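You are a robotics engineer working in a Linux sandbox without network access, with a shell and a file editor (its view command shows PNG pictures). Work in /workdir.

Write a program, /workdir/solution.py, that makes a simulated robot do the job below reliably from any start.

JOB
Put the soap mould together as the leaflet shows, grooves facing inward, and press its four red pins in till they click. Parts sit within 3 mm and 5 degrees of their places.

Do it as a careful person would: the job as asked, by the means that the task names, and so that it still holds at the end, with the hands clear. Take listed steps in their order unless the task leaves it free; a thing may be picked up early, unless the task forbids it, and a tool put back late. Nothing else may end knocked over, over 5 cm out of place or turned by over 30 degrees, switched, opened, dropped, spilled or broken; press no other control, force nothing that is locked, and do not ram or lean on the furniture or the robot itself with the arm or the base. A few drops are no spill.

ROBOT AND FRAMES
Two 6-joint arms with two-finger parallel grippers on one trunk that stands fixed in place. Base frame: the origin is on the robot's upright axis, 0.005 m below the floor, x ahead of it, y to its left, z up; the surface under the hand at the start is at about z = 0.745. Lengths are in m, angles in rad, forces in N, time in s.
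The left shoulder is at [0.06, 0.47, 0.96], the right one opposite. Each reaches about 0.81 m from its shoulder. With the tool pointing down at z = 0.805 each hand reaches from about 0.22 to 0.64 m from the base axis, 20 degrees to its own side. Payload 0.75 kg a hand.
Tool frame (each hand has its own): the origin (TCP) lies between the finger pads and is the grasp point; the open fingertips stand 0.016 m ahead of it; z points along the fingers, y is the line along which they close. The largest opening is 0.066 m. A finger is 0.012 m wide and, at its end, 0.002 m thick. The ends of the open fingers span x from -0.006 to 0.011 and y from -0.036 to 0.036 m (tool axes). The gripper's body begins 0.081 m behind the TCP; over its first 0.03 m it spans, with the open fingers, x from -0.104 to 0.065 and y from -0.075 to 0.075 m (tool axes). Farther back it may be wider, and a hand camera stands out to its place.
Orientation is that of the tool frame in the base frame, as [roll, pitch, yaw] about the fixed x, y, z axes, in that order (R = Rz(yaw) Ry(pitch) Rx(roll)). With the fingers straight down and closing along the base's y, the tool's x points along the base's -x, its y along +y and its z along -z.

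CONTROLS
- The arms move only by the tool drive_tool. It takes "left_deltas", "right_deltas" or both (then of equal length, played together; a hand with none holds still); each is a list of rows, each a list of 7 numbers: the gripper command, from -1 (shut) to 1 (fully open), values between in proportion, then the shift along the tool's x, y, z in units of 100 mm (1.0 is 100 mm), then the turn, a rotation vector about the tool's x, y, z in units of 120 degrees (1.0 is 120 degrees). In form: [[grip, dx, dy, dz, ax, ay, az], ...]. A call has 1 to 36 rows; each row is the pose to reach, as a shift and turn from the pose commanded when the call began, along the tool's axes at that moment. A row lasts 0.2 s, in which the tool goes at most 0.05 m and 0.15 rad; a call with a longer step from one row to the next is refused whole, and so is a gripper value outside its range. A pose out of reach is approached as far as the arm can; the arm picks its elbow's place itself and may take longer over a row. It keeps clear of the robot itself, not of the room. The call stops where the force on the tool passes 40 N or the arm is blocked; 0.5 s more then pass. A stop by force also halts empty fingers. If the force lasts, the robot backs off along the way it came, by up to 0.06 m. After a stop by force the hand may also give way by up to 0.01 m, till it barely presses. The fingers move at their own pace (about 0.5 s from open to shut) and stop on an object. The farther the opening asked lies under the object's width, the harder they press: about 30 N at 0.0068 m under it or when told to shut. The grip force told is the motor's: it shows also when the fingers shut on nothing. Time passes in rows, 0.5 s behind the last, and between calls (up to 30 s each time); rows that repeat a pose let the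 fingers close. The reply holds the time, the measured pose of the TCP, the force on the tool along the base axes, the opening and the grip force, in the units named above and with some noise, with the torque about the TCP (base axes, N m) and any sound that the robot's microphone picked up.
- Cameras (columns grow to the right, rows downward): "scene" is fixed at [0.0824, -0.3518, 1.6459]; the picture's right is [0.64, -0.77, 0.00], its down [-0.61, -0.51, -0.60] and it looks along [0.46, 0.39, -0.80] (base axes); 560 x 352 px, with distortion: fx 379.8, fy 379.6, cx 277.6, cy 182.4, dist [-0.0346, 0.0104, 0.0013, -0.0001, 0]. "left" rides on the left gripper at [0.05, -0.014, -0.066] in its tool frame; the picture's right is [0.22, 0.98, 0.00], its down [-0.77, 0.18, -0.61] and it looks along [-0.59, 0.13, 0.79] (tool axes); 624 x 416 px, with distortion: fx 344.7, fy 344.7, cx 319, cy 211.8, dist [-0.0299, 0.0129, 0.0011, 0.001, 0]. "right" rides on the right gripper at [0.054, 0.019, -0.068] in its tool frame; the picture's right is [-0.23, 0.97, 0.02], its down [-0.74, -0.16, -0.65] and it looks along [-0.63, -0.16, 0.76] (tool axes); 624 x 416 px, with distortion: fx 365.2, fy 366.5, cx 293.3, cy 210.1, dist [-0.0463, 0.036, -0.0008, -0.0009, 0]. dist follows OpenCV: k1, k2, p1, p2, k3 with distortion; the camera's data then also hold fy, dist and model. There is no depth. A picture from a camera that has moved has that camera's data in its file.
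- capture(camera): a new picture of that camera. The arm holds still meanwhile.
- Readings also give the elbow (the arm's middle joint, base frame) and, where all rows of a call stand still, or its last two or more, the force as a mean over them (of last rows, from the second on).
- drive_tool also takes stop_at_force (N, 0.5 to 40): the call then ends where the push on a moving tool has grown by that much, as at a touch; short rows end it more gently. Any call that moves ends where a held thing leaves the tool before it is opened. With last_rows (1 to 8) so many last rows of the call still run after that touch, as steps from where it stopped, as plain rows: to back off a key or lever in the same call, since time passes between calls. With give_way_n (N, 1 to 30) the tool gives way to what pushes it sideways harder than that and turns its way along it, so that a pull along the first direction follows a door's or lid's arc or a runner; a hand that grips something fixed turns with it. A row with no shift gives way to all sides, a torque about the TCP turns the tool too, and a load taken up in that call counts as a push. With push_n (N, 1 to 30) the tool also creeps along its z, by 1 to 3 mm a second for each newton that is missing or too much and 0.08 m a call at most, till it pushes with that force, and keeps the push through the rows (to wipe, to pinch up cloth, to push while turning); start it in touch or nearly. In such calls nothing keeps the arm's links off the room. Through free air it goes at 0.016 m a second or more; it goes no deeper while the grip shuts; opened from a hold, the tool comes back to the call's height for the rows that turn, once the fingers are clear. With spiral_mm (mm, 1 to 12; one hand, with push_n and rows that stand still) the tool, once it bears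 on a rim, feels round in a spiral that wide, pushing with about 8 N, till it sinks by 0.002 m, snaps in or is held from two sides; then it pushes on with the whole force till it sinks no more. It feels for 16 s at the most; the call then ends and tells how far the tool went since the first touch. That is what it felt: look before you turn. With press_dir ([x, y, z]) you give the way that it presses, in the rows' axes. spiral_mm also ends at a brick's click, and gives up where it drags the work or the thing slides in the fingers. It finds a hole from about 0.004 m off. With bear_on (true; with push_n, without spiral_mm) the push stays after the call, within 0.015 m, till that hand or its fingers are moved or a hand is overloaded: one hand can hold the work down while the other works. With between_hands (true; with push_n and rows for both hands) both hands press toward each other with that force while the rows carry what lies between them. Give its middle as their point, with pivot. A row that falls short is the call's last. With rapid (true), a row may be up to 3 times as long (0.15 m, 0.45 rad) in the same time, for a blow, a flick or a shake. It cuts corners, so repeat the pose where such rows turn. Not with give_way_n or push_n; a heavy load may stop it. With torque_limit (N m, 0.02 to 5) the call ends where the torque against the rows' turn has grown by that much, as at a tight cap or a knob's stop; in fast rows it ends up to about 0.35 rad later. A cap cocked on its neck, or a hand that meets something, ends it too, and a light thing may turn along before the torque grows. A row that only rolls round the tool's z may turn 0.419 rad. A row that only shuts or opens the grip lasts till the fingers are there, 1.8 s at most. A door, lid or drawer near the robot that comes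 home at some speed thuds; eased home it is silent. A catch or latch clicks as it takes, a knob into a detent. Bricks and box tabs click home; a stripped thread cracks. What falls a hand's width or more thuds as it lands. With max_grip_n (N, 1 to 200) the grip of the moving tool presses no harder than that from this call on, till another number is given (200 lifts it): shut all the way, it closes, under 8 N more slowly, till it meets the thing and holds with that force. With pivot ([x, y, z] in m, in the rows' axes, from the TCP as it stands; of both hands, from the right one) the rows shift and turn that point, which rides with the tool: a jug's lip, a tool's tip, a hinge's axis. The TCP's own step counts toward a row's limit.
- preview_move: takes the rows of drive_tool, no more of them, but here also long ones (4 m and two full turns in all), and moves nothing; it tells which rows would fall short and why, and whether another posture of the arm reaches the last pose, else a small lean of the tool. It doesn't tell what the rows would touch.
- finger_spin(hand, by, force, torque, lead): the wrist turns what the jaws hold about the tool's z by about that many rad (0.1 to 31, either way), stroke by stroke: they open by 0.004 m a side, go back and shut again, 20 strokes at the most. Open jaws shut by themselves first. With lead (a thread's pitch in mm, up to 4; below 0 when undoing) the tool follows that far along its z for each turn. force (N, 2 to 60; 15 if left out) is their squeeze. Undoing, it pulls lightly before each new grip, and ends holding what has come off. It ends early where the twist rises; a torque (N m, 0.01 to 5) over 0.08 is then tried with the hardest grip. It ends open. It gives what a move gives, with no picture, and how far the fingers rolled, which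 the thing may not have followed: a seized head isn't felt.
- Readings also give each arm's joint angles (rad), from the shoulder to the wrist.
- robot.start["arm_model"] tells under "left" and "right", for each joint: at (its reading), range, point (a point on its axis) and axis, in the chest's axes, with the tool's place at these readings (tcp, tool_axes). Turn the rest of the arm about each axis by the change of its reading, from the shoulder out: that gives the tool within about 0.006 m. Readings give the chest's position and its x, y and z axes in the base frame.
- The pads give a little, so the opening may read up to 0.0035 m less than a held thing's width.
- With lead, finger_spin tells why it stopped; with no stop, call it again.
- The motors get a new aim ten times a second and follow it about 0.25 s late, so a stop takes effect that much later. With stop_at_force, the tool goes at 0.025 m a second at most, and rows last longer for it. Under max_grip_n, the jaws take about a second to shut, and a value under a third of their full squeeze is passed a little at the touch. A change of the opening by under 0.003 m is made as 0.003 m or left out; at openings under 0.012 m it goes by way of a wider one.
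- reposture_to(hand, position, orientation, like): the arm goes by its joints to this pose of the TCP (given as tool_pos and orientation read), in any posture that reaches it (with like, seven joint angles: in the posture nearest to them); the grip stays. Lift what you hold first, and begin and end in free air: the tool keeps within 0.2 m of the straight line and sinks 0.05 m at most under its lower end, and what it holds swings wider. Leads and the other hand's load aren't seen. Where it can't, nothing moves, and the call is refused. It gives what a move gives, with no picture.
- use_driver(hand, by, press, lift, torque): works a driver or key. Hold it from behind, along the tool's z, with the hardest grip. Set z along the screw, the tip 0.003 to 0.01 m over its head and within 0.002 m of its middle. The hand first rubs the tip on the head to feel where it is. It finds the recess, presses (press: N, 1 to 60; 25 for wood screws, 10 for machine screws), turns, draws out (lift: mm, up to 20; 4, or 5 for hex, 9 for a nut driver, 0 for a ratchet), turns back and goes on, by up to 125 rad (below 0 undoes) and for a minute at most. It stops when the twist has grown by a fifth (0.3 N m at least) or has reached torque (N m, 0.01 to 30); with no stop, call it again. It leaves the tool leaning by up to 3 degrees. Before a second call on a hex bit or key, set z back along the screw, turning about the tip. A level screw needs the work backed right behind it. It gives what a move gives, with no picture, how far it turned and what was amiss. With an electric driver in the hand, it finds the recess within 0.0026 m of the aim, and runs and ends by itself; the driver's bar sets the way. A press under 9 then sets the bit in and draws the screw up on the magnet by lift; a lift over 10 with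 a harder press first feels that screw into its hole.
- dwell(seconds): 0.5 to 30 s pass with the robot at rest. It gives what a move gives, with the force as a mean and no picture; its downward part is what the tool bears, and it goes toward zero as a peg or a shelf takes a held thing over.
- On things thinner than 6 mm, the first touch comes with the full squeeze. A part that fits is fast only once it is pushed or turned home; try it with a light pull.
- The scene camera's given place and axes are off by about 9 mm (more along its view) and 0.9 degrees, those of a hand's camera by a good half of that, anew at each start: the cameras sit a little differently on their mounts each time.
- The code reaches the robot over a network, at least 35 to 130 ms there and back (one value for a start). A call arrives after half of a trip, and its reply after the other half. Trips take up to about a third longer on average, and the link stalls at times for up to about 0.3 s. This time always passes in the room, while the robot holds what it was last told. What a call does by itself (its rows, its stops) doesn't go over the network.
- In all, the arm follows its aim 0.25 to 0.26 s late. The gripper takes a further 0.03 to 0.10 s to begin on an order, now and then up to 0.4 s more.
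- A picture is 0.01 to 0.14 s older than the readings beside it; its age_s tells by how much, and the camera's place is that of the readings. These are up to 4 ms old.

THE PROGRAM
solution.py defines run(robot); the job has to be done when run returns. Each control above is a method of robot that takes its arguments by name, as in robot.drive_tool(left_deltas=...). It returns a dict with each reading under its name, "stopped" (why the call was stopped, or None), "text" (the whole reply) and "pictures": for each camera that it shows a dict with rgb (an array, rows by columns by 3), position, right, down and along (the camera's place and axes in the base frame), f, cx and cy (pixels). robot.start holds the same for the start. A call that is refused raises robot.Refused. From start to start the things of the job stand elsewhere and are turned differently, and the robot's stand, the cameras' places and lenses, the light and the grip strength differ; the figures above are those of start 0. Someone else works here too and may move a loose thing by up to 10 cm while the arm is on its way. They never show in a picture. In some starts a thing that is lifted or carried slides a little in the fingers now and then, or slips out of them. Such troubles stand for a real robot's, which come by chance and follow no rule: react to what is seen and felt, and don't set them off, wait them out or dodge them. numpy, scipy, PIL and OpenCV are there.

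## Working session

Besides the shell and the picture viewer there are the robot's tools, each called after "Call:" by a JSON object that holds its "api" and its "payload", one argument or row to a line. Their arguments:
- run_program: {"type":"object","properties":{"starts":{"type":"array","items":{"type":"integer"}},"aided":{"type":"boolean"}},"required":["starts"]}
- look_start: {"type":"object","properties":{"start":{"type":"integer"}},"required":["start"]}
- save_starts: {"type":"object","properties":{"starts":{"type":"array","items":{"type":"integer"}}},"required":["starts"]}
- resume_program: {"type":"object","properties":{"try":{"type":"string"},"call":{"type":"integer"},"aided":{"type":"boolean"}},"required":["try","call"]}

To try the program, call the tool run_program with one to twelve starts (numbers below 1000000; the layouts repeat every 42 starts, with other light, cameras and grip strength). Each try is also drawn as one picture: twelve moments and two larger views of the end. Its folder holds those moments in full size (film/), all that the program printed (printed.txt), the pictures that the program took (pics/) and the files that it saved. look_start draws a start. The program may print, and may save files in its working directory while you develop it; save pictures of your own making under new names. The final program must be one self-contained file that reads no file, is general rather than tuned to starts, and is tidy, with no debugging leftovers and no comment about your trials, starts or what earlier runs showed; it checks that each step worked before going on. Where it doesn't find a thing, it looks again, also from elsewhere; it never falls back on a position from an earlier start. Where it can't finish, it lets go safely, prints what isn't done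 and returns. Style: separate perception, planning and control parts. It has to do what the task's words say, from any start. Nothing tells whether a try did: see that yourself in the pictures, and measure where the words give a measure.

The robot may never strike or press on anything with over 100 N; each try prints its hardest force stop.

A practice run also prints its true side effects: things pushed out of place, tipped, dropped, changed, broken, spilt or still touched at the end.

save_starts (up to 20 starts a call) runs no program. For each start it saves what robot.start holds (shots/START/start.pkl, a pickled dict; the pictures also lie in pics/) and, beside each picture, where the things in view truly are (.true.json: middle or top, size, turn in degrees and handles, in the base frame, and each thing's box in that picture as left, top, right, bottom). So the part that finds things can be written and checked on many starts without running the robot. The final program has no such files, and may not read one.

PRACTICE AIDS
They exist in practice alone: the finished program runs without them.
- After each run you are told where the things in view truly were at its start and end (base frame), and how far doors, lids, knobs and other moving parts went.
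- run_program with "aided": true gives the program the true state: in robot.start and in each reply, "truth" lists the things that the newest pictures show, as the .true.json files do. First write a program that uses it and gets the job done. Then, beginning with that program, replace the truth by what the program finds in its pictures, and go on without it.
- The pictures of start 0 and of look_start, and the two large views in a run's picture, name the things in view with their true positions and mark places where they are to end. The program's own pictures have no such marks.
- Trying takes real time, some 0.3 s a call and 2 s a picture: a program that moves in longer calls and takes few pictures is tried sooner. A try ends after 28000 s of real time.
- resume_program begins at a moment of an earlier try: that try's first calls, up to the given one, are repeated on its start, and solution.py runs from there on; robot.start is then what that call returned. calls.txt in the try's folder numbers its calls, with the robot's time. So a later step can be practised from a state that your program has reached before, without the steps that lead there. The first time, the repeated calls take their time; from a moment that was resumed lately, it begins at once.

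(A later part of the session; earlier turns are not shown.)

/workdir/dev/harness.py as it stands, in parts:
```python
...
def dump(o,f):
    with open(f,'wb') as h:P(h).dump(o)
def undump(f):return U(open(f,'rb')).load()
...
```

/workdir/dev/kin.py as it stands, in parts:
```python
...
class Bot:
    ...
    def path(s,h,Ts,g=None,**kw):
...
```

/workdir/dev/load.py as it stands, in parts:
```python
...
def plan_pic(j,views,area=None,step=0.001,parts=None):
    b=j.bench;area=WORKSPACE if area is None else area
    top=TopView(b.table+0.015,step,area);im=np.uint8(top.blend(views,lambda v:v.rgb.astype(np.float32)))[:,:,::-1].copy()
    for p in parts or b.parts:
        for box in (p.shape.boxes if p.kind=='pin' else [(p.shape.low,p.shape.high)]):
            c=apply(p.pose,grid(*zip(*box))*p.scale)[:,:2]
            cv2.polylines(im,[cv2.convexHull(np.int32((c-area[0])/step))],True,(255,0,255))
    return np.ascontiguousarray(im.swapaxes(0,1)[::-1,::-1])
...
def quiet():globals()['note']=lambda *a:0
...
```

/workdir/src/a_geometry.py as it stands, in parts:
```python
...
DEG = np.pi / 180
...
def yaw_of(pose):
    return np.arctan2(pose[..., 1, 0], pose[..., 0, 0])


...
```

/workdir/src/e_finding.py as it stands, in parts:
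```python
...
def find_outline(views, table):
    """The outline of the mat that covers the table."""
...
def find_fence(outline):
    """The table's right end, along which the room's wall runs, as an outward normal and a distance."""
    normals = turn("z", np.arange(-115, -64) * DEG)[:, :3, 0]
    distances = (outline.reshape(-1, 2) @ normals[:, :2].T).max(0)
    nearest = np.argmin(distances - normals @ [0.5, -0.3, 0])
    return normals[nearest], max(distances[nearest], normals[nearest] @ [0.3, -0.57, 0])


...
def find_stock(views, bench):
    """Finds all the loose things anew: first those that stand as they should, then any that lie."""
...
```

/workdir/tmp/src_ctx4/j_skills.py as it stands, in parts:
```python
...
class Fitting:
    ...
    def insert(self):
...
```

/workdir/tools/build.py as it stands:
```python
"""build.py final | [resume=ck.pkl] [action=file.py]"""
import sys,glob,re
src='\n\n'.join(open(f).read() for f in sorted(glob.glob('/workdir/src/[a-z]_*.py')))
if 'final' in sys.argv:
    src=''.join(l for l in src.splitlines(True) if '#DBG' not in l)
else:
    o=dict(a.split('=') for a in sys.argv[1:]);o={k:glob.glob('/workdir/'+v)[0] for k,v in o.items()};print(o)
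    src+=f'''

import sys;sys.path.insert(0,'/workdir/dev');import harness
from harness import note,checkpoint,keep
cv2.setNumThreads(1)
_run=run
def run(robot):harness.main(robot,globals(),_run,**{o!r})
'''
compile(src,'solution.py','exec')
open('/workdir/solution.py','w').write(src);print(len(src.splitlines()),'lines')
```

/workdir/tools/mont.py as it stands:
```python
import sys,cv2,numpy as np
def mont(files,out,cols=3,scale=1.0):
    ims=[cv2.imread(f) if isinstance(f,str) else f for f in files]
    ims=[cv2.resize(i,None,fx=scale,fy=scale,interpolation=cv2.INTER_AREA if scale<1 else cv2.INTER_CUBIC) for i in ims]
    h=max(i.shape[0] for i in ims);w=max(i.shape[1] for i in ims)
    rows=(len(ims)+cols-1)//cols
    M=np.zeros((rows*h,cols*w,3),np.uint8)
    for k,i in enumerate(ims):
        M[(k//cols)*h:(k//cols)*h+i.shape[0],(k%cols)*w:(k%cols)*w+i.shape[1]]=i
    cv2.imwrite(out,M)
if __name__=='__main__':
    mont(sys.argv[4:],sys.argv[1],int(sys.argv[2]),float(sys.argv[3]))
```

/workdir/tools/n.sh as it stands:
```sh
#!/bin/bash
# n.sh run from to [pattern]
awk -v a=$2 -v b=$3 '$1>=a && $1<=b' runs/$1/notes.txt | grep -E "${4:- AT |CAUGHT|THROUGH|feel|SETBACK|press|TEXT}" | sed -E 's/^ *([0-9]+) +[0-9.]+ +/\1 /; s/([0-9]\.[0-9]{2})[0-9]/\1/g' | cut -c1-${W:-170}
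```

```bash
cd /workdir && cat src/e_finding.py src/f_tracking.py
```

```text
# ==================================================================================================
# Perception: finding things on the table, and calibrating the arms
# ==================================================================================================

WORKSPACE = np.array([[0.16, -0.72], [0.86, 0.72]])  # the part of the table that the arms can reach


class TopView:
    """A level plane laid out as a grid, with x along its rows."""

    def __init__(self, height, step, area=WORKSPACE):
        self.height, self.step, self.corner = height, step, area[0]
        xs, ys = (np.arange(low, high, step) for low, high in area.T)
        self.points = grid(xs, ys, [height]).reshape(len(xs), len(ys), 3).swapaxes(0, 1)

    def layers(self, views, image_of):
        """Each view's image laid on the plane, and where it shows the plane at all."""
        for view in views:
            pixels = view.project(self.points)[0].astype(np.float32)
            yield cv2.remap(image_of(view), pixels, None, cv2.INTER_LINEAR), view.shows(pixels)

    def blend(self, views, image_of, doubt=1e-3):
        total, count = 0, doubt
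        for layer, shows in self.layers(views, image_of):
            shows = shows.reshape(shows.shape + (1,) * (layer.ndim - 2))
            total, count = total + layer * shows, count + shows
        return (total / count).astype(np.float32)

    def likeness(self, views, material):
        return self.blend(views, lambda view: view.likeness(material), doubt=0.3)

    def on_table(self, bench):
        inside = np.zeros(self.points.shape[:2], np.uint8)
        cv2.fillConvexPoly(inside, np.int32((bench.outline - self.corner) / self.step), 1)
        return cv2.dilate(inside, np.ones((int(0.03 / self.step),) * 2)) > 0

    def vacant(self, bench):
        """Where the plane lies outside the things that are known."""
        known = [part for part in bench.resting if part.kind != "holder"]
        return np.all([part.distance(self.points) > 0.002 for part in known], 0)

    def scan(self, layer, template, yaws, count=1, spacing=0.01):
        """The best (score, pose) pairs for a template, which scores means of the layer over boxes."""
        rows, columns = layer.shape[:2]
        finds = []
        for yaw in yaws:
            spin = turn("z", -yaw)[:2, :2]
            corners = grid((0, columns), (0, rows)) @ spin.T
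            start, size = corners.min(0), np.ptp(corners, axis=0).astype(int)
            turned = cv2.warpAffine(layer, np.c_[spin, -start], tuple(size))

            def mean(size_x, size_y, x=0.0, y=0.0):
                box = tuple(int(side / self.step / 2) * 2 + 1 for side in (size_x, size_y))
                return np.roll(cv2.blur(turned, box), (-round(y / self.step), -round(x / self.step)), (0, 1))

            score = template(mean)
            for _ in range(min(count, 6)):
                _, best, _, (u, v) = cv2.minMaxLoc(score)
                x, y = ((u, v) + start) @ spin * self.step + self.corner
                finds.append((best, shift(x, y, self.height) @ turn("z", yaw)))
                along, across = int(0.1 / self.step), int(spacing / self.step)
                score[max(v - across, 0):v + across + 1, max(u - along, 0):u + along] = -np.inf
        kept = []
        for score, pose in sorted(finds, key=lambda find: -find[0]):
            apart = (inverse(other) @ pose for _, other in kept)
            if len(kept) < count and not any(abs(d[0, 3]) < 0.1 and abs(d[1, 3]) < spacing
                                             and abs(d[1, 0]) < 0.25 for d in apart):
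                kept.append((score, pose))
        return kept


def find_base(views, table):
    """The base's rough pose: a white rectangle in a wooden border."""
    (board_x, board_y, height), (liner_x, liner_y, _) = np.array([BOARD, LINER]) * MM

    def template(mean):
        inside, scores = mean(0.85 * liner_x, 0.85 * liner_y), []
        for sign in (-1, 1):
            for border in (mean(0.025, liner_y, x=sign * (board_x + liner_x) / 4),
                           mean(liner_x, 0.025, y=sign * (board_y + liner_y) / 4)):
                step = border - inside
                scores.append(np.minimum(step[..., 1] + step[..., 2], 3 * step[..., 1]))
                scores.append(0.5 - step[..., 0])
        return np.min(scores, 0) + 0.5 * np.mean(scores[::2], 0) - 2 * length(inside[..., 1:])

    top = TopView(table + height, 0.004, WORKSPACE * [1, 0.6])
    layer = top.blend(views, lambda view: tone(view.rgb))
    score, pose = top.scan(layer, template, np.arange(-180, 0, 3) * DEG)[0]
    note("base", score, pose[:3, 3] / MM)  #DBG
    return Part("base", shift(z=-height) @ pose, 1.0) if score > 0.5 else None


def sight_base(view, base, reach):
    """Places a camera by the base alone; gives the weights of its twist, or None if it fails."""
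    steps = span(reach, 0.008)
    spins = grid(steps, steps, span(0.6 * reach, 0.025))
    twists = np.array([np.r_[0, 0, depth, spin] for depth in span(0.1 * reach, 0.016) for spin in spins])
    twists = (twists.reshape(-1, 3) @ view.pose[:3, :3].T).reshape(-1, 6)
    radius = int(1.3 * reach * view.focal[0])
    view.pose = nudge(view.pose, -best_twist([view], [base], [base], twists, view.pose[:3, 3], radius, 4))
    result = fit([view], [base], fixed=[base], passes=WIDE, slack=(0.01, 0.04))
    view.quality = result.quality()  #DBG
    if result.quality() < 0.45:
        return None
    covariance = np.linalg.inv(0.1 * result.information + np.eye(6)) + spread(0.25 * MM, 0.001)
    return np.linalg.cholesky(np.linalg.inv(covariance)).T


def adjust_arms(arms, base, sightings):
    """Fits the arms' errors and the base's pose and scale to the sightings; gives their misfits."""
    views, weights = zip(*sightings)
    seen = inverse(base.pose) @ np.array([view.pose for view in views])
    seen[:, :3, 3] /= base.scale
    joints, home, trust = np.array([view.joints for view in views]), base.pose, np.ones((len(views), 1))
    spreads = np.r_[np.tile(ERROR_SPREAD, len(arms)), 0.1, 0.1, 0.1, 0.3, 0.04]

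    def misfits(values):
        *errors, x, y, z, yaw, growth = values * spreads
        base.pose, base.scale = nudge(home, (x, y, z, 0, 0, yaw)), 1 + growth
        reckoned = np.empty_like(seen)
        for arm, own in zip(arms, np.reshape(errors, (len(arms), -1))):
            arm.set_errors(own)
            taken = [view.arm is arm for view in views]
            reckoned[taken] = arm.camera(joints[taken])
        measured = base.pose @ frame(seen[:, :3, :3], seen[:, :3, 3] * base.scale)
        return np.einsum("nij,nj->ni", weights, offset(reckoned, measured))

    values = np.concatenate([arm.errors for arm in arms] + [[0, 0, 0, 0, base.scale - 1]]) / spreads
    for tolerance in (100, 30, 10, 5, 4, 4):
        values = least_squares(lambda v: np.r_[(trust * misfits(v)).ravel(), v], values, max_nfev=4).x
        misfit = length(misfits(values))
        trust = (1 + (misfit[:, None] / tolerance) ** 2) ** -0.5
    return misfit


def calibrate(arms, base, views):
    """Calibrates the arms on pictures of the bare base; gives the views that bear it out."""
    agreeing = []
    for reach in (0.15, 0.05, 0.01):
        for view in views:
            view.reckon()
        sightings = [(view, sight_base(view, base, reach)) for view in views]
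        sightings = [(view, weights) for view, weights in sightings if weights is not None]
        if sightings:
            misfit = adjust_arms(arms, base, sightings)
            agreeing = [view for (view, _), miss in zip(sightings, misfit) if miss < 6]
            note("cal", len(views), len(sightings), len(agreeing), np.median(misfit), base.scale)  #DBG
    for view in views:
        view.reckon()
    return agreeing


def find_outline(views, table):
    """The outline of the mat that covers the table."""
    top = TopView(table, 0.005, WORKSPACE + [[-0.1, 0], [0.1, 0]])
    mat = cv2.morphologyEx(np.uint8(top.likeness(views, "mat") > 0.5), cv2.MORPH_OPEN, np.ones((5, 5)))
    patches = cv2.connectedComponents(cv2.dilate(mat, np.ones((7, 7))))[1] * mat
    large = np.bincount(patches.ravel())[patches] > 1500
    return cv2.convexHull(top.points[(mat > 0) & large][:, :2].astype(np.float32))


def find_fence(outline):
    """The table's right end, along which the room's wall runs, as an outward normal and a distance."""
    normals = turn("z", np.arange(-115, -64) * DEG)[:, :3, 0]
    distances = (outline.reshape(-1, 2) @ normals[:, :2].T).max(0)
    nearest = np.argmin(distances - normals @ [0.5, -0.3, 0])
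    return normals[nearest], max(distances[nearest], normals[nearest] @ [0.3, -0.57, 0])


def find_leaflet(views, bench):
    """The leaflet, by its foot: a long line behind the base with white beyond it and none before."""
    def template(mean):
        return np.minimum(*[mean(0.18, 0.02, x, 0.012) - mean(0.18, 0.02, x, -0.012) for x in (-0.1, 0.1)])

    top = TopView(bench.table, 0.005, WORKSPACE + [[0.3, 0], [0.1, 0]])
    layer = top.likeness(views, "white") * (bench.base.distance(top.points) > 0.005)
    score, pose = top.scan(layer, template, np.arange(-130, -49, 2.5) * DEG)[0]
    note("leaflet", score)  #DBG
    foot = pose if score > 0.15 else bench.base.pose @ shift(y=0.14)
    return Part("leaflet", foot @ turn("x", -LEAFLET_LEAN) @ shift(y=LEAFLET[1] / 2 * MM), 1.0)


def closest_views(views, part, count):
    """The views that show most of a part."""
    points = apply(part.pose, part.balls()[:, :3])
    worth = [(view.shows(pixels) * (depth > 0.03) / length(points - view.pose[:3, 3])).mean()
             for view in views for pixels, depth in [view.project(points)]]
    return [views[k] for k in np.argsort(worth)[::-1][:count] if worth[k] > 0]


def try_pose(views, parts, scene, covariance, twists=None):
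    """Fits a guess at the pose of some parts, leaving the views as they are; gives its quality."""
    poses, pose = [view.pose for view in views], parts[0].pose
    if twists is not None:
        move_together(parts, nudge(pose, best_twist(views, parts, scene, twists, pose[:3, 3], 24)))
    quality = fit(views, scene, [(parts, covariance)]).quality()
    for view, pose in zip(views, poses):
        view.pose = pose
    return quality


def sliding_twists(pose, along, across, yaw):
    """Level twists of a pose: all combinations of some steps along it, across it and round it."""
    steps = grid(along, across, [0], [0], [0], yaw)
    steps[:, :2] = steps[:, :2] @ turn("z", yaw_of(pose))[:2, :2].T
    return steps


def lacking(bench, kind):
    return len(SEATS.get(kind, [None])) - sum(part.kind == kind for part in bench.parts)


def adopt(bench, guesses, least):
    """Takes on the best of some (quality, part) guesses, as far as they are lacking and have room."""
    note("guesses", guesses[0][1].kind if guesses else "", np.sort([q for q, _ in guesses])[::-1][:12] * 100)  #DBG
    for quality, part in sorted(guesses, key=lambda guess: -guess[0]):
        solids = [other for other in bench.resting if other.kind not in ("holder", "leaflet")]
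        overlap, part.quality = -0.4 * min(part.size.min(), 0.012), quality
        if quality > least and lacking(bench, part.kind) and min(map(part.gap_to, solids)) > overlap:
            bench.parts.append(part)


def guess_bars(views, bench, kind, floor=0.0, rolls=(0,)):
    """Guesses at walls, dividers or the block, resting on a floor and rolled about their length."""
    count = lacking(bench, kind)
    if not count:
        return []
    scale, shape = bench.base.scale, SHAPES[kind]
    centring = shift(z=-shape.high[2] * scale / 2)
    size_x, size_y, size_z = np.abs(apply(turn("x", rolls[0]), shape.high - shape.low)) * scale

    def template(mean):
        flanks = [mean(size_x, 0.004, y=sign * (size_y / 2 + 0.004)) for sign in (-1, 1)]
        ends = [mean(0.016, size_y, x=sign * (size_x / 2 + 0.012)) for sign in (-1, 1)]
        return mean(size_x, 0.8 * size_y) - 0.4 * sum(flanks) - 0.1 * sum(ends)

    top = TopView(bench.table + floor + size_z, 0.002)
    layer = top.likeness(views, list(COLOURS)[shape.materials[0]]) * top.vacant(bench)
    layer *= bench.base.distance(top.points - [0, 0, size_z - 0.004]) > 0.003
    layer[~top.on_table(bench)] = 0.5  # so that the table's border doesn't pass for a bar
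    guesses = []
    for score, pose in top.scan(layer, template, np.arange(0, 180, 1.5) * DEG, count + 6):
        near = closest_views(views, Part(kind, pose @ centring @ centring, scale), 5)
        twists = sliding_twists(pose, span(0.016, 0.002), span(0.003, 0.001), span(1.2 * DEG, 0.4 * DEG))
        for slide in (0, -0.03, 0.03) if score > 0.15 and near else ():
            parts = [Part(kind, pose @ shift(slide, 0, -size_z / 2) @ turn("z", flip) @ turn("x", roll) @ centring, scale)
                     for roll in rolls for flip in ((0, np.pi) if "wall" in kind else (0,))]
            qualities = [try_pose(near, [part], bench.parts, part_spread(part), twists) for part in parts]
            guesses += zip(qualities, parts)
            if max(qualities) > 0.6:
                break
    return guesses


def part_spread(part):
    """How unsure the pose of a part is that has just been found, or was left alone for a while."""
    if part.kind == "pin":
        lying = abs(part.pose[2, 2] - PIN_SLOPE) < 0.02
        return flat_spread(0.004, 0.15, 0.3 * MM if lying else 1 * MM, 0.004 if lying else 0.05)
    return flat_spread(0.003, 0.02, 0.3 * MM, 0.01 if "divider" in part.kind else 0.002)


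def find_heads(views, bench, heights, count):
    """The reddest small spots at some heights over the table."""
    tops, heads = [TopView(bench.table + height, 0.004) for height in heights], []
    layers = [top.likeness(views, "red") for top in tops]
    redness = np.array([(cv2.GaussianBlur(layer, (0, 0), 1.3) - cv2.GaussianBlur(layer, (0, 0), 5))
                        * top.vacant(bench) * top.on_table(bench) for top, layer in zip(tops, layers)])
    points = np.array([top.points for top in tops])
    while len(heads) < count and redness.max() > 0.2:
        heads.append(points.reshape(-1, 3)[redness.argmax()])
        apart = points - heads[-1]
        redness[length(apart[..., :2]) < 0.016 + 0.3 * np.abs(apart[..., 2])] = 0
    return heads


def guess_shafts(views, bench, head, slopes):
    """(quality, pin) pairs for a head, with the shaft in the directions that fit best."""
    scale = bench.base.scale
    to_point = shift(z=(HEAD_LENGTH / 2 - PIN_LENGTH) * MM * scale)
    pins = [Part("pin", shift(*head) @ turn("z", yaw) @ turn("y", np.pi / 2 - slope) @ to_point, scale)
            for yaw, slope in grid(np.arange(0, 360, 8) * DEG, slopes)]
    near = closest_views(views, pins[0], 4)
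    pins.sort(key=lambda pin: -edge_mark(near, pin))
    doubt = spread(0.003, 0.1) if len(slopes) > 1 else part_spread(pins[0])
    return [(try_pose(near, [pin], bench.parts, doubt) - 0.05 * (len(slopes) > 1), pin) for pin in pins[:3]]


def guess_pins(views, bench):
    """Guesses at pins that lie flat on the table, or lean on something, or lie on it."""
    count, guesses = lacking(bench, "pin"), []
    for head in find_heads(views, bench, [HEAD_RADIUS * MM * bench.base.scale], 2 * count):
        guesses += guess_shafts(views, bench, head, [PIN_SLOPE])
    for head in find_heads(views, bench, np.arange(10, 80, 10) * MM, 2 * count):
        steepest = np.arcsin(min((head[2] - bench.table) / (PIN_LENGTH - HEAD_LENGTH / 2) / MM, 1))
        if steepest > 0.25:
            guesses += guess_shafts(views, bench, head, np.linspace(0, steepest, int(steepest / 0.3) + 2))
    return guesses


def edge_mark(views, part, scene=()):
    """A quick rating of how well a part's outline lies near edges in the pictures."""
    traces = trace_all(views, [part], scene, 4)
    return sum(trace.match(2.5)[1].sum() for trace in traces) / (sum(t.weight.sum() for t in traces) + 30)


def place_holder(views, bench):
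    """The holder, which stands crosswise under the middles of the upright dividers, if there are any."""
    dividers = [part for part in bench.loose if "divider" in part.kind and part.pose[2, 2] > 0.9]
    if not dividers:
        return []
    x, y, _ = np.mean([part.middle for part in dividers], 0)
    pose = shift(x, y, bench.table) @ turn("z", yaw_of(dividers[0].pose) + np.pi / 2)
    holders = [Part("holder", pose @ shift(slide), bench.base.scale)
               for slide in span(0.014 * (6 - len(dividers)), 0.014)]
    return [max(holders, key=lambda holder: edge_mark(closest_views(views, holder, 4), holder, dividers))]


def find_stock(views, bench):
    """Finds all the loose things anew: first those that stand as they should, then any that lie."""
    bench.parts = [part for part in bench.parts if part not in bench.loose]
    walls, dividers = ("long wall", "short wall"), ("long divider", "short divider")

    def seek(kinds, floor=0.0, rolls=(0,)):
        adopt(bench, [guess for kind in kinds for guess in guess_bars(views, bench, kind, floor, rolls)], 0.35)

    seek(walls)
    seek(dividers, floor=HOLDER_FLOOR * MM)
    bench.parts += place_holder(views, bench)
    seek(["block"], rolls=(0, np.pi / 2))
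    seek(walls + dividers, rolls=(np.pi / 2, -np.pi / 2))
    seek(walls, rolls=(np.pi,))
    adopt(bench, guess_pins(views, bench), 0.3)
# ==================================================================================================
# Perception: keeping track of the loose parts, the mould and the hands' loads
# ==================================================================================================

POOR, GOOD = 0.3, 0.45  # qualities of a fit


def hold_basis(tool, part):
    """Turns twists about the fingertips, along the tool's axes, into twists of a held part."""
    axes, lever = tool[:3, :3], part.pose[:3, 3] - apply(tool, [0, 0, 0.01])
    return np.block([[axes, np.cross(axes.T, lever).T], [np.zeros((3, 3)), axes]])


def hold_spread(tool, part, looseness=1.0):
    """How unsure a held part's pose is: mostly along the pads, and a little by the arm's readings."""
    basis = hold_basis(tool, part) * looseness * [0.003, 0.0005, 0.003, 0.02, 0.06, 0.012]
    return basis @ basis.T + spread(0.3 * MM, 0.0015)


def pad_twists(tool, part, along, deep, pitch):
    """Twists of a part between the pads: all combinations of some steps along x and z and round y."""
    return grid(along, [0], deep, [0], pitch, [0]) @ hold_basis(tool, part).T


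def slide_along(views, bench, part, covariance):
    """Moves a bar to where it fits best along its length, which its long edges alone don't tell."""
    pose, finds = part.pose, []
    twists = np.outer(span(0.009, 0.001), np.r_[pose[:3, 0], 0, 0, 0])
    for slide in span(0.045, 0.015):
        part.pose = pose @ shift(slide)
        finds.append((try_pose(views, [part], bench.parts, covariance, twists) - abs(slide), part.pose))
    part.pose = max(finds, key=lambda find: find[0])[1]
    note("  slide", np.array([q for q, _ in finds]) * 100, length(part.pose[:3, 3] - pose[:3, 3]) / MM)  #DBG


def find_load(views, bench, arm, carried=False):
    """Searches for how the load lies between the fingers, first near where it was, then widely."""
    part, tool = arm.load, arm.tool()

    def attempt(x, z, pitch):
        part.pose = tool @ shift(x, 0, z + 0.01) @ turn("y", pitch) @ shift(z=-0.01) @ arm.hold
        twists = pad_twists(tool, part, span(0.007, 0.001), span(0.007, 0.001), span(0.09, 0.01))
        return try_pose(views, [part], bench.parts, hold_spread(tool, part), twists), part.pose

    quality, pose = attempt(0, 0, 0)
    first = quality  #DBG
    slips = grid(span(0.024, 0.012), (0, 0.012, -0.012), span(0.48, 0.16))
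    for slip in slips[np.argsort(length(slips * [1, 1, 0.06]))[1:]]:
        if quality > GOOD:
            break
        found = attempt(*slip)
        if found[0] > quality + 0.06:
            quality, pose = found
    note(" load", first, quality, offset(inverse(tool) @ pose @ inverse(arm.hold), np.eye(4)) * 1e3, arm.opening / MM)  #DBG
    if quality > POOR:
        part.pose = pose
        if carried and part.kind != "pin":
            slide_along(views, bench, part, hold_spread(tool, part))
        arm.hold = inverse(tool) @ part.pose
    part.pose = tool @ arm.hold
    return quality > POOR


def follow(views, bench, parts, reach=0.008):
    """Looks for some resting parts near where they were; leaves them there if the fit is poor."""
    before = parts[0].pose
    twists = sliding_twists(before, span(reach, reach / 6), span(reach, reach / 8), span(6 * reach, reach))
    quality = try_pose(views, parts, bench.parts, part_spread(parts[0]), twists)
    note("  follow", parts[0].kind, len(parts), quality, offset(parts[0].pose, before) * 1e3)  #DBG
    if quality < POOR:
        move_together(parts, before)
    return quality > POOR


def belied(views, bench, parts):
    """Whether some parts should show well in the views, but don't."""
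    found, expected = Fit(trace_all(views, parts, bench.parts, 4), None).evidence(width=2.0)
    return expected > 40 and found < POOR * expected


def track_part(views, bench, part):
    """Fits a loose part and its neighbours anew; tells whether it is still about where it was."""
    others, before = [other for other in bench.loose if other is not part], part.middle
    for holder in others:
        if holder.kind == "holder" and part.gap_to(holder) < -0.002:
            follow(views, bench, [part] + [other for other in others if other.gap_to(holder) < -0.002])
    for other in others:
        if part.gap_to(other) < 0.04:
            follow(views, bench, [other], 0.003)
    found = follow(views, bench, [part])
    if found and part.kind != "pin":
        slide_along(views, bench, part, part_spread(part))
    keep("part", views, part, bench.parts)  #DBG
    return found and length(part.middle - before) < 0.02


def find_set_pin(views, bench, pin):
    """Finds how high a pin stands in its hole; tells whether it is there."""
    seat, finds = bench.seat_pose("pin", pin.seat), []
    twists = grid(span(0.002, 0.001), span(0.002, 0.001), span(0.005, 0.001), [0], [0], [0])
    for height in np.arange(0, 0.05, 0.008):
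        pin.pose = seat @ shift(z=height)
        covariance = flat_spread(0.7 * MM, 0.001, 3 * MM, 0.015)
        finds.append((try_pose(views, [pin], bench.parts, covariance, twists), pin.pose))
    quality, pin.pose = max(finds, key=lambda find: find[0])
    note("  set pin", np.array([q for q, _ in finds]) * 100)  #DBG
    return quality > POOR


def find_mould(views, bench):
    """Finds the mould anew, wherever it may have been moved; tells whether that worked."""
    mould, rough, finds = bench.mould, find_base(views, bench.table), []
    for pose in [bench.base.pose] + ([rough.pose] if rough else []):
        move_together(mould, pose)
        twists = sliding_twists(pose, span(0.016, 0.002), span(0.016, 0.002), span(0.07, 0.01))
        finds.append((try_pose(views, mould, bench.parts, flat_spread(0.004, 0.02), twists), bench.base.pose))
    quality, pose = max(finds, key=lambda find: find[0])
    move_together(mould, pose)
    note("mould", quality, pose[:3, 3] / MM, yaw_of(pose) / DEG)  #DBG
    return quality > POOR


def track_mould(views, bench, arm=None):
    """Fits the mould as a whole, then part by part together with an arm's load."""
    mould, pinned = bench.mould, sum(part.kind == "pin" and part.checked for part in bench.mould) > 1
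    before = bench.base.pose  #DBG
    for part in mould[1:]:
        if pinned and part.checked:
            part.pose = bench.seat_pose(part.kind, part.seat)
    if belied(views, bench, mould) and not follow(views, bench, mould):
        raise Setback("the mould is not where it was")
    fit(views, bench.parts, [(mould, flat_spread(0.4 * MM, 0.002))])
    groups = [([arm.load], hold_spread(arm.tool(), arm.load, 0.3))] if arm else []
    for part in mould[1:]:
        if part.checked and not pinned and belied(views, bench, [part]):
            follow(views, bench, [part])
        play = flat_spread(0.15 * MM, 0.0015) if pinned else flat_spread(0.3 * MM, 0.003)
        groups.append(([part], play if part.checked else spread(0.001, 0.01)))
    result = fit(views, bench.parts, groups, [bench.base])
    note("  mould", result.quality(*mould), offset(bench.base.pose, before)[[0, 1, 5]] * 1e3, *[bench.misses(p)[:2, :2] / MM for p in mould if "wall" in p.kind])  #DBG
    if arm:
        arm.hold = inverse(arm.tool()) @ arm.load.pose
    return result
```

```bash
cd /workdir && cat src/d_vision.py | sed -n 1,291p | grep -E "^(def|class|    def|[A-Z_]+ =)|\"\"\"" | cut -c1-150; cat dev/harness.py; cat dev/why.py; cat tmp/surveys.txt; W=200 tools/n.sh 014_start10 100 125 . | tail -20
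```

```text
OPPONENT = np.array([[1 / 3, 1 / 3, 1 / 3], [1.2, -1.2, 0], [0.5, 0.5, -1]], np.float32)
FINE = ((5, (2, 1.5, 1)), (3, (1, 0.8, 0.8)))
WIDE = ((12, (6, 5, 4, 3, 2)),) + FINE
CAMERA_SLACK = (0.6 * MM, 0.002)  # how far a calibrated camera may be from where it is reckoned
LOOKS = {"mat": ((-1.0, -0.6, 0.4, 0.7), (-0.7, -0.5, -0.16, -0.08), (-0.25, -0.15, 0.15, 0.3)),
def tone(rgb):
TONES = tone(list(COLOURS.values()))
def spread(position, angle):
    """Covariance of a twist that is equally unsure in all directions."""
def flat_spread(position, yaw, height=0.05 * MM, tilt=1e-4):
    """Covariance of the twist of a thing that stands on a level surface."""
def camera_pose(picture):
class View:
    """A picture with its camera's pose and a mask of where the robot hides the table."""
    def __init__(self, picture, arms, arm=None):
    def joints(self):
    def reckon(self):
        """Works out the camera's pose and the mask from the arms' present calibration."""
    def hide(self, arm, joints, opening):
    def pixels(self, local):
        """Where points given in the camera's frame fall in the picture."""
    def project(self, points):
    def shows(self, pixels):
    def colours(self, pixels):
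    def likeness(self, material):
        """How much each pixel looks like a material, from 0 to 1."""
def cast_rays(eye, rays, parts):
    """How far each ray goes till it meets a part, and the tone expected there."""
class Trace:
    """A part's visible edge samples in one view, with the picture's edges found across them."""
    def __init__(self, view, part, scene, radius):
    def find_edges(self, along, left, right):
        """Rates colour steps across each sample by how well they agree with the expected step."""
    def match(self, width):
        """Pairs each sample with an edge; gives the misses in pixels and how much each counts."""
    def slopes(self, pivot):
        """How the last misses change when the part moves by a twist about the pivot."""
def trace_all(views, parts, scene, radius):
class Fit:
    """How well the pictures bear out a fit."""
    def evidence(self, *parts, width=1.0):
        """The weight of the edge samples that were found, and of all that should show."""
    def quality(self, *parts):
def fit(views, scene, groups=(), fixed=(), passes=FINE, slack=CAMERA_SLACK):
    """Adjusts the views' poses and those of some groups of parts until the edges agree.
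    """
def move_together(parts, pose):
    """Gives the first part this pose, and carries the others along."""
def best_twist(views, parts, scene, twists, pivot, radius, blur=2):
    """Of many small twists of some parts about a pivot, the one that lays most edges on edges."""
import numpy as np,cv2,pickle,os,sys,time,json,glob,traceback,io
G=None;LOG=None;STATE={'call':0,'time':0,'truth':None}
def fmt(x):
    if isinstance(x,(float,np.floating)):return f'{x:.3f}'
    if isinstance(x,np.ndarray):return '['+' '.join(f'{v:.1f}' for v in x.ravel())+']'
    return str(x)
def note(*a):
    s=f"{STATE['call']:4d} {STATE['time']:6.1f} "+' '.join(fmt(x) for x in a)
    if LOG:LOG.write(s+'\n');LOG.flush()
    else:print(s)
def draw(view,parts,scene=None,zoom=1,mask=False):
    im=cv2.resize(view.rgb[:,:,::-1],None,fx=zoom,fy=zoom,interpolation=cv2.INTER_CUBIC).copy()
    for t in G['trace_all']([view],parts,scene or parts,3):
        w=t.match(1.)[1]
        for p,a,b in zip(t.origin,w,t.weight):
            if b>0:cv2.circle(im,(int((p[0]+.5)*zoom*16-8),int((p[1]+.5)*zoom*16-8)),14,(0,255,0) if a>.3*b else(255,0,255),-1,16,4)
    if mask:cv2.drawContours(im,[c*zoom for c in cv2.findContours(view.hidden,cv2.RETR_LIST,1)[0]],-1,(0,255,255))
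    return im
class P(pickle.Pickler):
    def persistent_id(s,o):
        if isinstance(o,Recorder):return 'robot'
        if isinstance(o,type) and o.__module__==G['__name__'] and G.get(o.__name__) is o:return o.__name__
class U(pickle.Unpickler):
    def persistent_load(s,n):return STATE.get('robot') if n=='robot' else G[n]
def dump(o,f):
    with open(f,'wb') as h:P(h).dump(o)
def undump(f):return U(open(f,'rb')).load()
def checkpoint(job,name):
    if LOG:note('CHECKPOINT',name);dump(job,f"ck_{STATE['call']:04d}_{name.replace(' ','_')}.pkl")
def keep(name,*o):
    if LOG:dump(o,f"k_{STATE['call']:04d}_{name.replace(' ','_')}.pkl")
class Recorder:
    def __init__(s,robot):s.robot=robot;s.start=robot.start;s.Refused=robot.Refused;s.f=open('rec.pkl','wb');s.put('start',{},robot.start)
    def put(s,n,kw,r):
        r=dict(r);r['pictures']={c:{k:v for k,v in p.items() if k!='rgb'} for c,p in r.get('pictures',{}).items()}
        pickle.dump((STATE['call'],n,kw,r),s.f);s.f.flush()
    def __getattr__(s,n):
        def call(**kw):
            try:r=getattr(s.robot,n)(**kw)
            except Exception as e:note('REFUSED',e);raise
            STATE['call']+=1;STATE['time']=r.get('time',STATE['time']);STATE['truth']=r.get('truth');s.put(n,kw,r)
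            if n!='capture':
                ex=[l for l in r['text'].split('\n') if not l.startswith(('time','left_','right_','chest')) and 'joints allow' not in l and 'stops so far' not in l]
                if ex or r['stopped']:note('TEXT',r['stopped'],ex)
            return r
        return call
def main(robot,g,run,resume=None,action=None):
    global G,LOG
    G=g;LOG=open('notes.txt','w');t=time.process_time();t0=time.time()
    if resume:STATE['call']=int(os.path.basename(resume).split('_')[1])
    R=STATE['robot']=Recorder(robot)
    try:
        if resume:
            note('RESUME',resume);job=undump(resume)
            if action:exec(compile(open(action).read(),action,'exec'),G);G['act'](job)
            else:job.work()
        elif action:exec(compile(open(action).read(),action,'exec'),G);G['act'](G['Job'](R))
        else:run(R)
    except Exception:note('CRASH',traceback.format_exc());print(traceback.format_exc()[-600:])
    finally:note('END cpu',time.process_time()-t,'real',time.time()-t0)
def records(d):
    f=open(d+'/rec.pkl','rb');out=[]
    try:
        while 1:out.append(pickle.load(f))
    except EOFError:return out
def gdesc(part,g):
    P=g.poses;tip=P[:3,3]+.016*P[:3,2]
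    if part.kind=='pin':return f"h{tip[2]*1e3:.0f} a{np.degrees(np.arccos(-P[2,2])):.0f}{'u' if P[2,0]>0 else 'd'}"
    return f"x{tip[0]*1e3:.0f} z{tip[2]*1e3:.0f} t{np.degrees(np.arctan2(-P[0,2],-P[2,2])):.0f}{'u' if P[2,0]>0 else 'd'}"+(' flat' if abs(P[2,1])>.5 else '')
def rdesc(s):return f"{s.cost:.1f} {s.part.kind} {s.action} {s.arm.side[0].upper()} "+(str(s.target) if s.action=='fit' else fmt(s.target[:3,3]*1e3) if s.action=='put down' else gdesc(s.part,s.target))+(' at '+fmt(s.part.middle[:2]*1e3) if s.action=='pick' else '')
from load import *
job=undump(sys.argv[1]);bench=job.bench;bench.setbacks=0
print('base',bench.base.pose[:3,3],yaw_of(bench.base.pose)/DEG)
seats=job.open_seats();kind=sys.argv[2] if len(sys.argv)>2 else seats[0][0]
parts=[p for p in bench.parts if p.kind==kind and p.seat is None]
for arm in bench.arms:
    for p in parts:
        g=grasps_of(p);g=g[arm.clears(p,g.poses)]
        c=pick_costs(bench,arm,p,g).min(0)+g.costs;k=c.argmin()
        print(arm.side,'pick',p.middle.round(3),round(yaw_of(p.pose)/DEG),p.pose[2,2].round(2),'held' if arm.load is p else '',np.isfinite(c).sum(),c[k].round(1),harness.gdesc(p,g[k]))
    for kk,i in seats:
        if kk==kind:
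            c=place_costs(bench,arm,p,i,g).min(0)+g.costs;k=c.argmin();print(arm.side,'place',i,np.isfinite(c).sum(),c[k].round(1),harness.gdesc(p,g[k]))
runs/011_start16/found.pkl
runs/011_start18/found.pkl
runs/011_start6/found.pkl
runs/014_start1/found.pkl
runs/014_start11/found.pkl
runs/020_start0/ck_0110_survey.pkl
runs/020_start10/ck_0079_survey.pkl
runs/020_start12/ck_0079_survey.pkl
runs/020_start13/ck_0079_survey.pkl
runs/020_start14/ck_0111_survey.pkl
runs/020_start2/ck_0079_survey.pkl
runs/020_start3/ck_0109_survey.pkl
runs/020_start4/ck_0079_survey.pkl
runs/020_start5/ck_0109_survey.pkl
runs/020_start7/ck_0079_survey.pkl
runs/020_start8/ck_0080_survey.pkl
runs/020_start9/ck_0079_survey.pkl
112 follow pin 1 0.52 [-1.1 0.8 -0.1 -1.0 0.9 -4.6]
112 follow pin 1 0.36 [-0.4 0.0 -0.0 0.0 0.0 -23.8]
112 follow pin 1 0.59 [-1.7 0.8 -0.1 -0.1 -1.0 7.5]
112 follow long wall 1 0.74 [-0.1 -0.1 0.0 -0.2 0.0 -1.1]
112 slide [45.7 44.3 44.8 74.7 46.8 46.7 48.9] 0.02
114 follow short wall 1 0.81 [0.0 0.2 -0.0 0.2 -0.7 1.8]
114 follow pin 1 0.36 [0.1 -0.2 -0.0 0.0 0.0 0.1]
114 follow pin 1 0.59 [-0.3 0.0 -0.1 -0.1 -1.1 0.2]
114 follow long wall 1 0.77 [-0.0 -0.0 -0.0 0.4 -1.4 1.3]
114 slide [48.1 45.2 44.9 77.1 45.5 46.4 49.0] 0.05
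115 settle [-0.3 -0.1 -0.3 0.1 -0.0 -0.3]
116 settle [-1.6 1.2 -1.3 -1.7 1.0 -1.3]
117 trim [0.0 0.0 -6.2 12.4 8.5 -11.1] [0.0 3.3 -6.0 9.8 13.1 -6.7] -0.99
117 settle [-1.7 -0.5 -1.3 -1.4 0.1 -1.3]
118 grip 14.90 15.45 33.10
119 TEXT stopped in row 6 (left hand): the held thing left the tool; the commanded pose is now the measured one ['stopped in row 6 (left hand): the held thing left the tool; the commanded pose is now 
119 SETBACK the long wall slipped out of the left hand
119 CHECKPOINT setback
123 base 1.00 [451.7 129.9 766.2]
123 mould 0.78 [448.6 128.4 749.4] -79.86
```

```bash
cd /workdir && export OPENBLAS_NUM_THREADS=1 && python tools/build.py && cat dev/load.py dev/t_route.py && python dev/why.py runs/020_start14/ck_0111_survey.pkl "long divider"; python dev/why.py runs/020_start14/ck_0111_survey.pkl "short divider"
```

```text
{}
2565 lines
import sys,pickle,glob,time,os;sys.path[:0]=['/workdir/dev','/workdir/tools']
from mont import mont
for _f in sorted(glob.glob('/workdir/src/[a-z]_*.py')):exec(compile(open(_f).read(),_f,'exec'))
np.set_printoptions(linewidth=200,suppress=True,precision=2)
import harness
from harness import note,draw,checkpoint,keep,undump,dump,records
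harness.G=globals()
NAMES={'long mould wall':'long wall','short mould wall':'short wall','long divider':'long divider','short divider':'short divider','locking pin':'pin','pin block':'block','divider holder':'holder','mould base':'base','soap mould leaflet':'leaflet'}
SHAPES["guard"]=Shape().add_solid((1000,200,260),"white")
def truth_of(d,upto=1e9):
    T={}
    for c,n,kw,r in records(d):
        if c>upto:break
        for t in r.get('truth') or []:
            if not any(k[0]==t['name'] and length(np.subtract(k[1],t['centre']))<.004 for k in T):T[(t['name'],tuple(t['centre']))]=t
    return list(T.values())
def true_parts(d,base):
    T=truth_of(d);b=[t for t in T if t['name']=='mould base'][0]
    f=lambda t:shift(*t['centre'][:2],t['foot_top_z'][0])@turn('z',t['yaw']*DEG)
    M=base.pose@inverse(f(b));out=[]
    for t in T:
        p=Part(NAMES[t['name']],M@f(t),base.scale);p.t=t;p.c=apply(M,t['centre']);out.append(p)
    return out
def surveys():
    for f in sorted(glob.glob('/workdir/runs/0*_*/ck_*survey.pkl')):
        j=undump(f)
        if len(j.cal)>10:yield os.path.dirname(f),j
class Friction:pass
Part.checked=False
def plan_pic(j,views,area=None,step=0.001,parts=None):
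    b=j.bench;area=WORKSPACE if area is None else area
    top=TopView(b.table+0.015,step,area);im=np.uint8(top.blend(views,lambda v:v.rgb.astype(np.float32)))[:,:,::-1].copy()
    for p in parts or b.parts:
        for box in (p.shape.boxes if p.kind=='pin' else [(p.shape.low,p.shape.high)]):
            c=apply(p.pose,grid(*zip(*box))*p.scale)[:,:2]
            cv2.polylines(im,[cv2.convexHull(np.int32((c-area[0])/step))],True,(255,0,255))
    return np.ascontiguousarray(im.swapaxes(0,1)[::-1,::-1])
Bench.setbacks=0;Bench.dice=np.random.default_rng(0)
def quiet():globals()['note']=lambda *a:0
Bench.fence=np.array([0.2,-0.98,0]),0.62
"""dry run of the routing on survey checkpoints"""
from load import *
quiet()
for f in sys.argv[1:]:
    job=undump(f);b=job.bench;t0=time.time();b.outline=find_outline(job.survey,b.table);b.fence=find_fence(b.outline)
    if job.survey and len(b.parts)<18:find_stock(job.survey,b)
    home=b.base.pose
    for _ in range(3):
        p=plan_draw(b,home)
        if p:b.base.pose=drawn(b.base,p[2],p[3])
    out=[];R=None
    try:
        for _ in range(60):
            seats=job.open_seats()
            if not seats:break
            kind=seats[0][0]
            if not R or R.sample.kind!=kind:R=Router(b,kind);out.append('| '+kind[0]+kind.split()[-1][0])
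            s=R.next_step([i for k,i in seats if k==kind]);arm=s.arm;part=s.part
            if s.action=='pick':arm.load,arm.hold,arm.opening=part,inverse(s.target.poses),s.target.widths-.001;out.append(f' {s.cost:.0f}{arm.side[0].upper()}')
            elif s.action=='hand over':
                plan_meeting(b,arm,s.target);o=b.other(arm);arm.load=None;o.load,o.hold,o.opening=part,inverse(s.target.poses),s.target.widths-.001;out.append('>')
            elif s.action=='put down':part.pose=s.target@arm.hold;arm.load=None;out.append('_')
            else:
                arm.load=None;part.seat=s.target;part.pose=b.seat_pose(kind,s.target);part.checked=True;out.append(str(s.target))
                if kind=='pin':plan_press(b,part)
    except Setback as e:out.append(' !! '+str(e))
    print(f.split('/')[1][4:],len(b.parts),f'{time.time()-t0:.0f}s',''.join(out),flush=True)
base [0.52 0.11 0.74] -86.58534797311765
left pick [ 0.6  -0.12  0.77] 157 1.0  0 inf x-84 z16 t-41d
left pick [ 0.61 -0.12  0.76] 157 -1.0  0 inf x-84 z16 t-41d
left place 0 384 0.4 x14 z16 t15u
left place 1 452 0.1 x-14 z16 t-0d
right pick [ 0.6  -0.12  0.77] 157 1.0  70 3.3 x42 z16 t27u
right pick [ 0.61 -0.12  0.76] 157 -1.0  0 inf x-84 z16 t-41d
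right place 0 0 inf x-84 z16 t-41d
right place 1 20 4.0 x84 z16 t41u
base [0.52 0.11 0.74] -86.58534797311765Traceback (most recent call last):
  File "/workdir/dev/why.py", line 13, in <module>
    c=place_costs(bench,arm,p,i,g).min(0)+g.costs;k=c.argmin();print(arm.side,'place',i,np.isfinite(c).sum(),c[k].round(1),harness.gdesc(p,g[k]))
                            ^
NameError: name 'p' is not defined. Did you mean: 'np'?
```

```bash
cd /workdir && export OPENBLAS_NUM_THREADS=1 && cat > tmp/e.py <<'E'
import sys;sys.path.insert(0,'dev')
from load import *
quiet()
job=undump('runs/020_start14/ck_0111_survey.pkl');b=bench=job.bench
b.outline=find_outline(job.survey,b.table);b.fence=find_fence(b.outline);find_stock(job.survey,b)
dump(job,'runs/020_start14/found.pkl')
for p in b.parts:print(p.kind,(p.middle*1e3).round(),round(yaw_of(p.pose)/DEG),p.pose[2,2].round(2),round(p.quality,2))
cv2.imwrite('tmp/a.png',plan_pic(job,job.survey))
E
python tmp/e.py; python dev/why.py runs/020_start14/found.pkl "long divider"; python dev/why.py runs/020_start14/found.pkl "short divider"
```

```text
base [518. 111. 748.] -87 1.0 1.0
leaflet [841.  61. 876.] -85 0.84 1.0
short wall [477. 521. 759.] 2 1.0 0.78
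long wall [526. 353. 759.] 8 1.0 0.75
long wall [485. 466. 759.] -177 1.0 0.73
short wall [428. 421. 759.] -174 1.0 0.72
long divider [ 605. -124.  765.] 157 1.0 0.64
long divider [617. -97. 765.] 157 1.0 0.58
short divider [ 583. -178.  765.] 157 1.0 0.56
short divider [ 594. -151.  765.] 157 1.0 0.54
short divider [ 560. -233.  765.] 157 1.0 0.52
short divider [ 572. -206.  765.] 157 1.0 0.51
holder [ 588. -165.  747.] -113 1.0 1.0
block [353. 101. 754.] 93 1.0 0.84
pin [325. -33. 744.] -95 0.12 0.65
pin [360. 242. 744.] -112 0.11 0.65
pin [ 421. -180.  744.] 149 0.11 0.63
pin [345. 339. 744.] -99 0.11 0.63
base [0.52 0.11 0.74] -86.58534797311765
left pick [ 0.6  -0.12  0.77] 157 1.0  0 inf x-84 z16 t-41d
left pick [ 0.62 -0.1   0.77] 157 1.0  0 inf x-84 z16 t-41d
left place 0 384 0.4 x14 z16 t15u
left place 1 452 0.1 x-14 z16 t-0d
right pick [ 0.6  -0.12  0.77] 157 1.0  69 2.1 x56 z16 t27u
right pick [ 0.62 -0.1   0.77] 157 1.0  0 inf x-84 z16 t-41d
right place 0 0 inf x-84 z16 t-41d
right place 1 20 4.1 x-84 z16 t-35d
base [0.52 0.11 0.74] -86.58534797311765
left pick [ 0.58 -0.18  0.77] 157 1.0  0 inf x-42 z16 t-41d
left pick [ 0.59 -0.15  0.77] 157 1.0  0 inf x-42 z16 t-41d
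left pick [ 0.56 -0.23  0.77] 157 1.0  0 inf x-42 z16 t-41d
left pick [ 0.57 -0.21  0.77] 157 1.0  0 inf x-42 z16 t-41d
left place 0 252 0.0 x0 z16 t-0d
left place 1 252 0.1 x0 z16 t15u
left place 2 232 0.2 x14 z16 t15u
left place 3 184 0.7 x14 z16 t27u
right pick [ 0.58 -0.18  0.77] 157 1.0  113 0.6 x14 z16 t15u
right pick [ 0.59 -0.15  0.77] 157 1.0  85 1.3 x28 z16 t15u
right pick [ 0.56 -0.23  0.77] 157 1.0  149 0.1 x14 z16 t-0d
right pick [ 0.57 -0.21  0.77] 157 1.0  133 0.3 x0 z16 t15u
right place 0 0 inf x-42 z16 t-41d
right place 1 0 inf x-42 z16 t-41d
right place 2 0 inf x-42 z16 t-41d
right place 3 4 3.5 x-42 z23 t-41d
```

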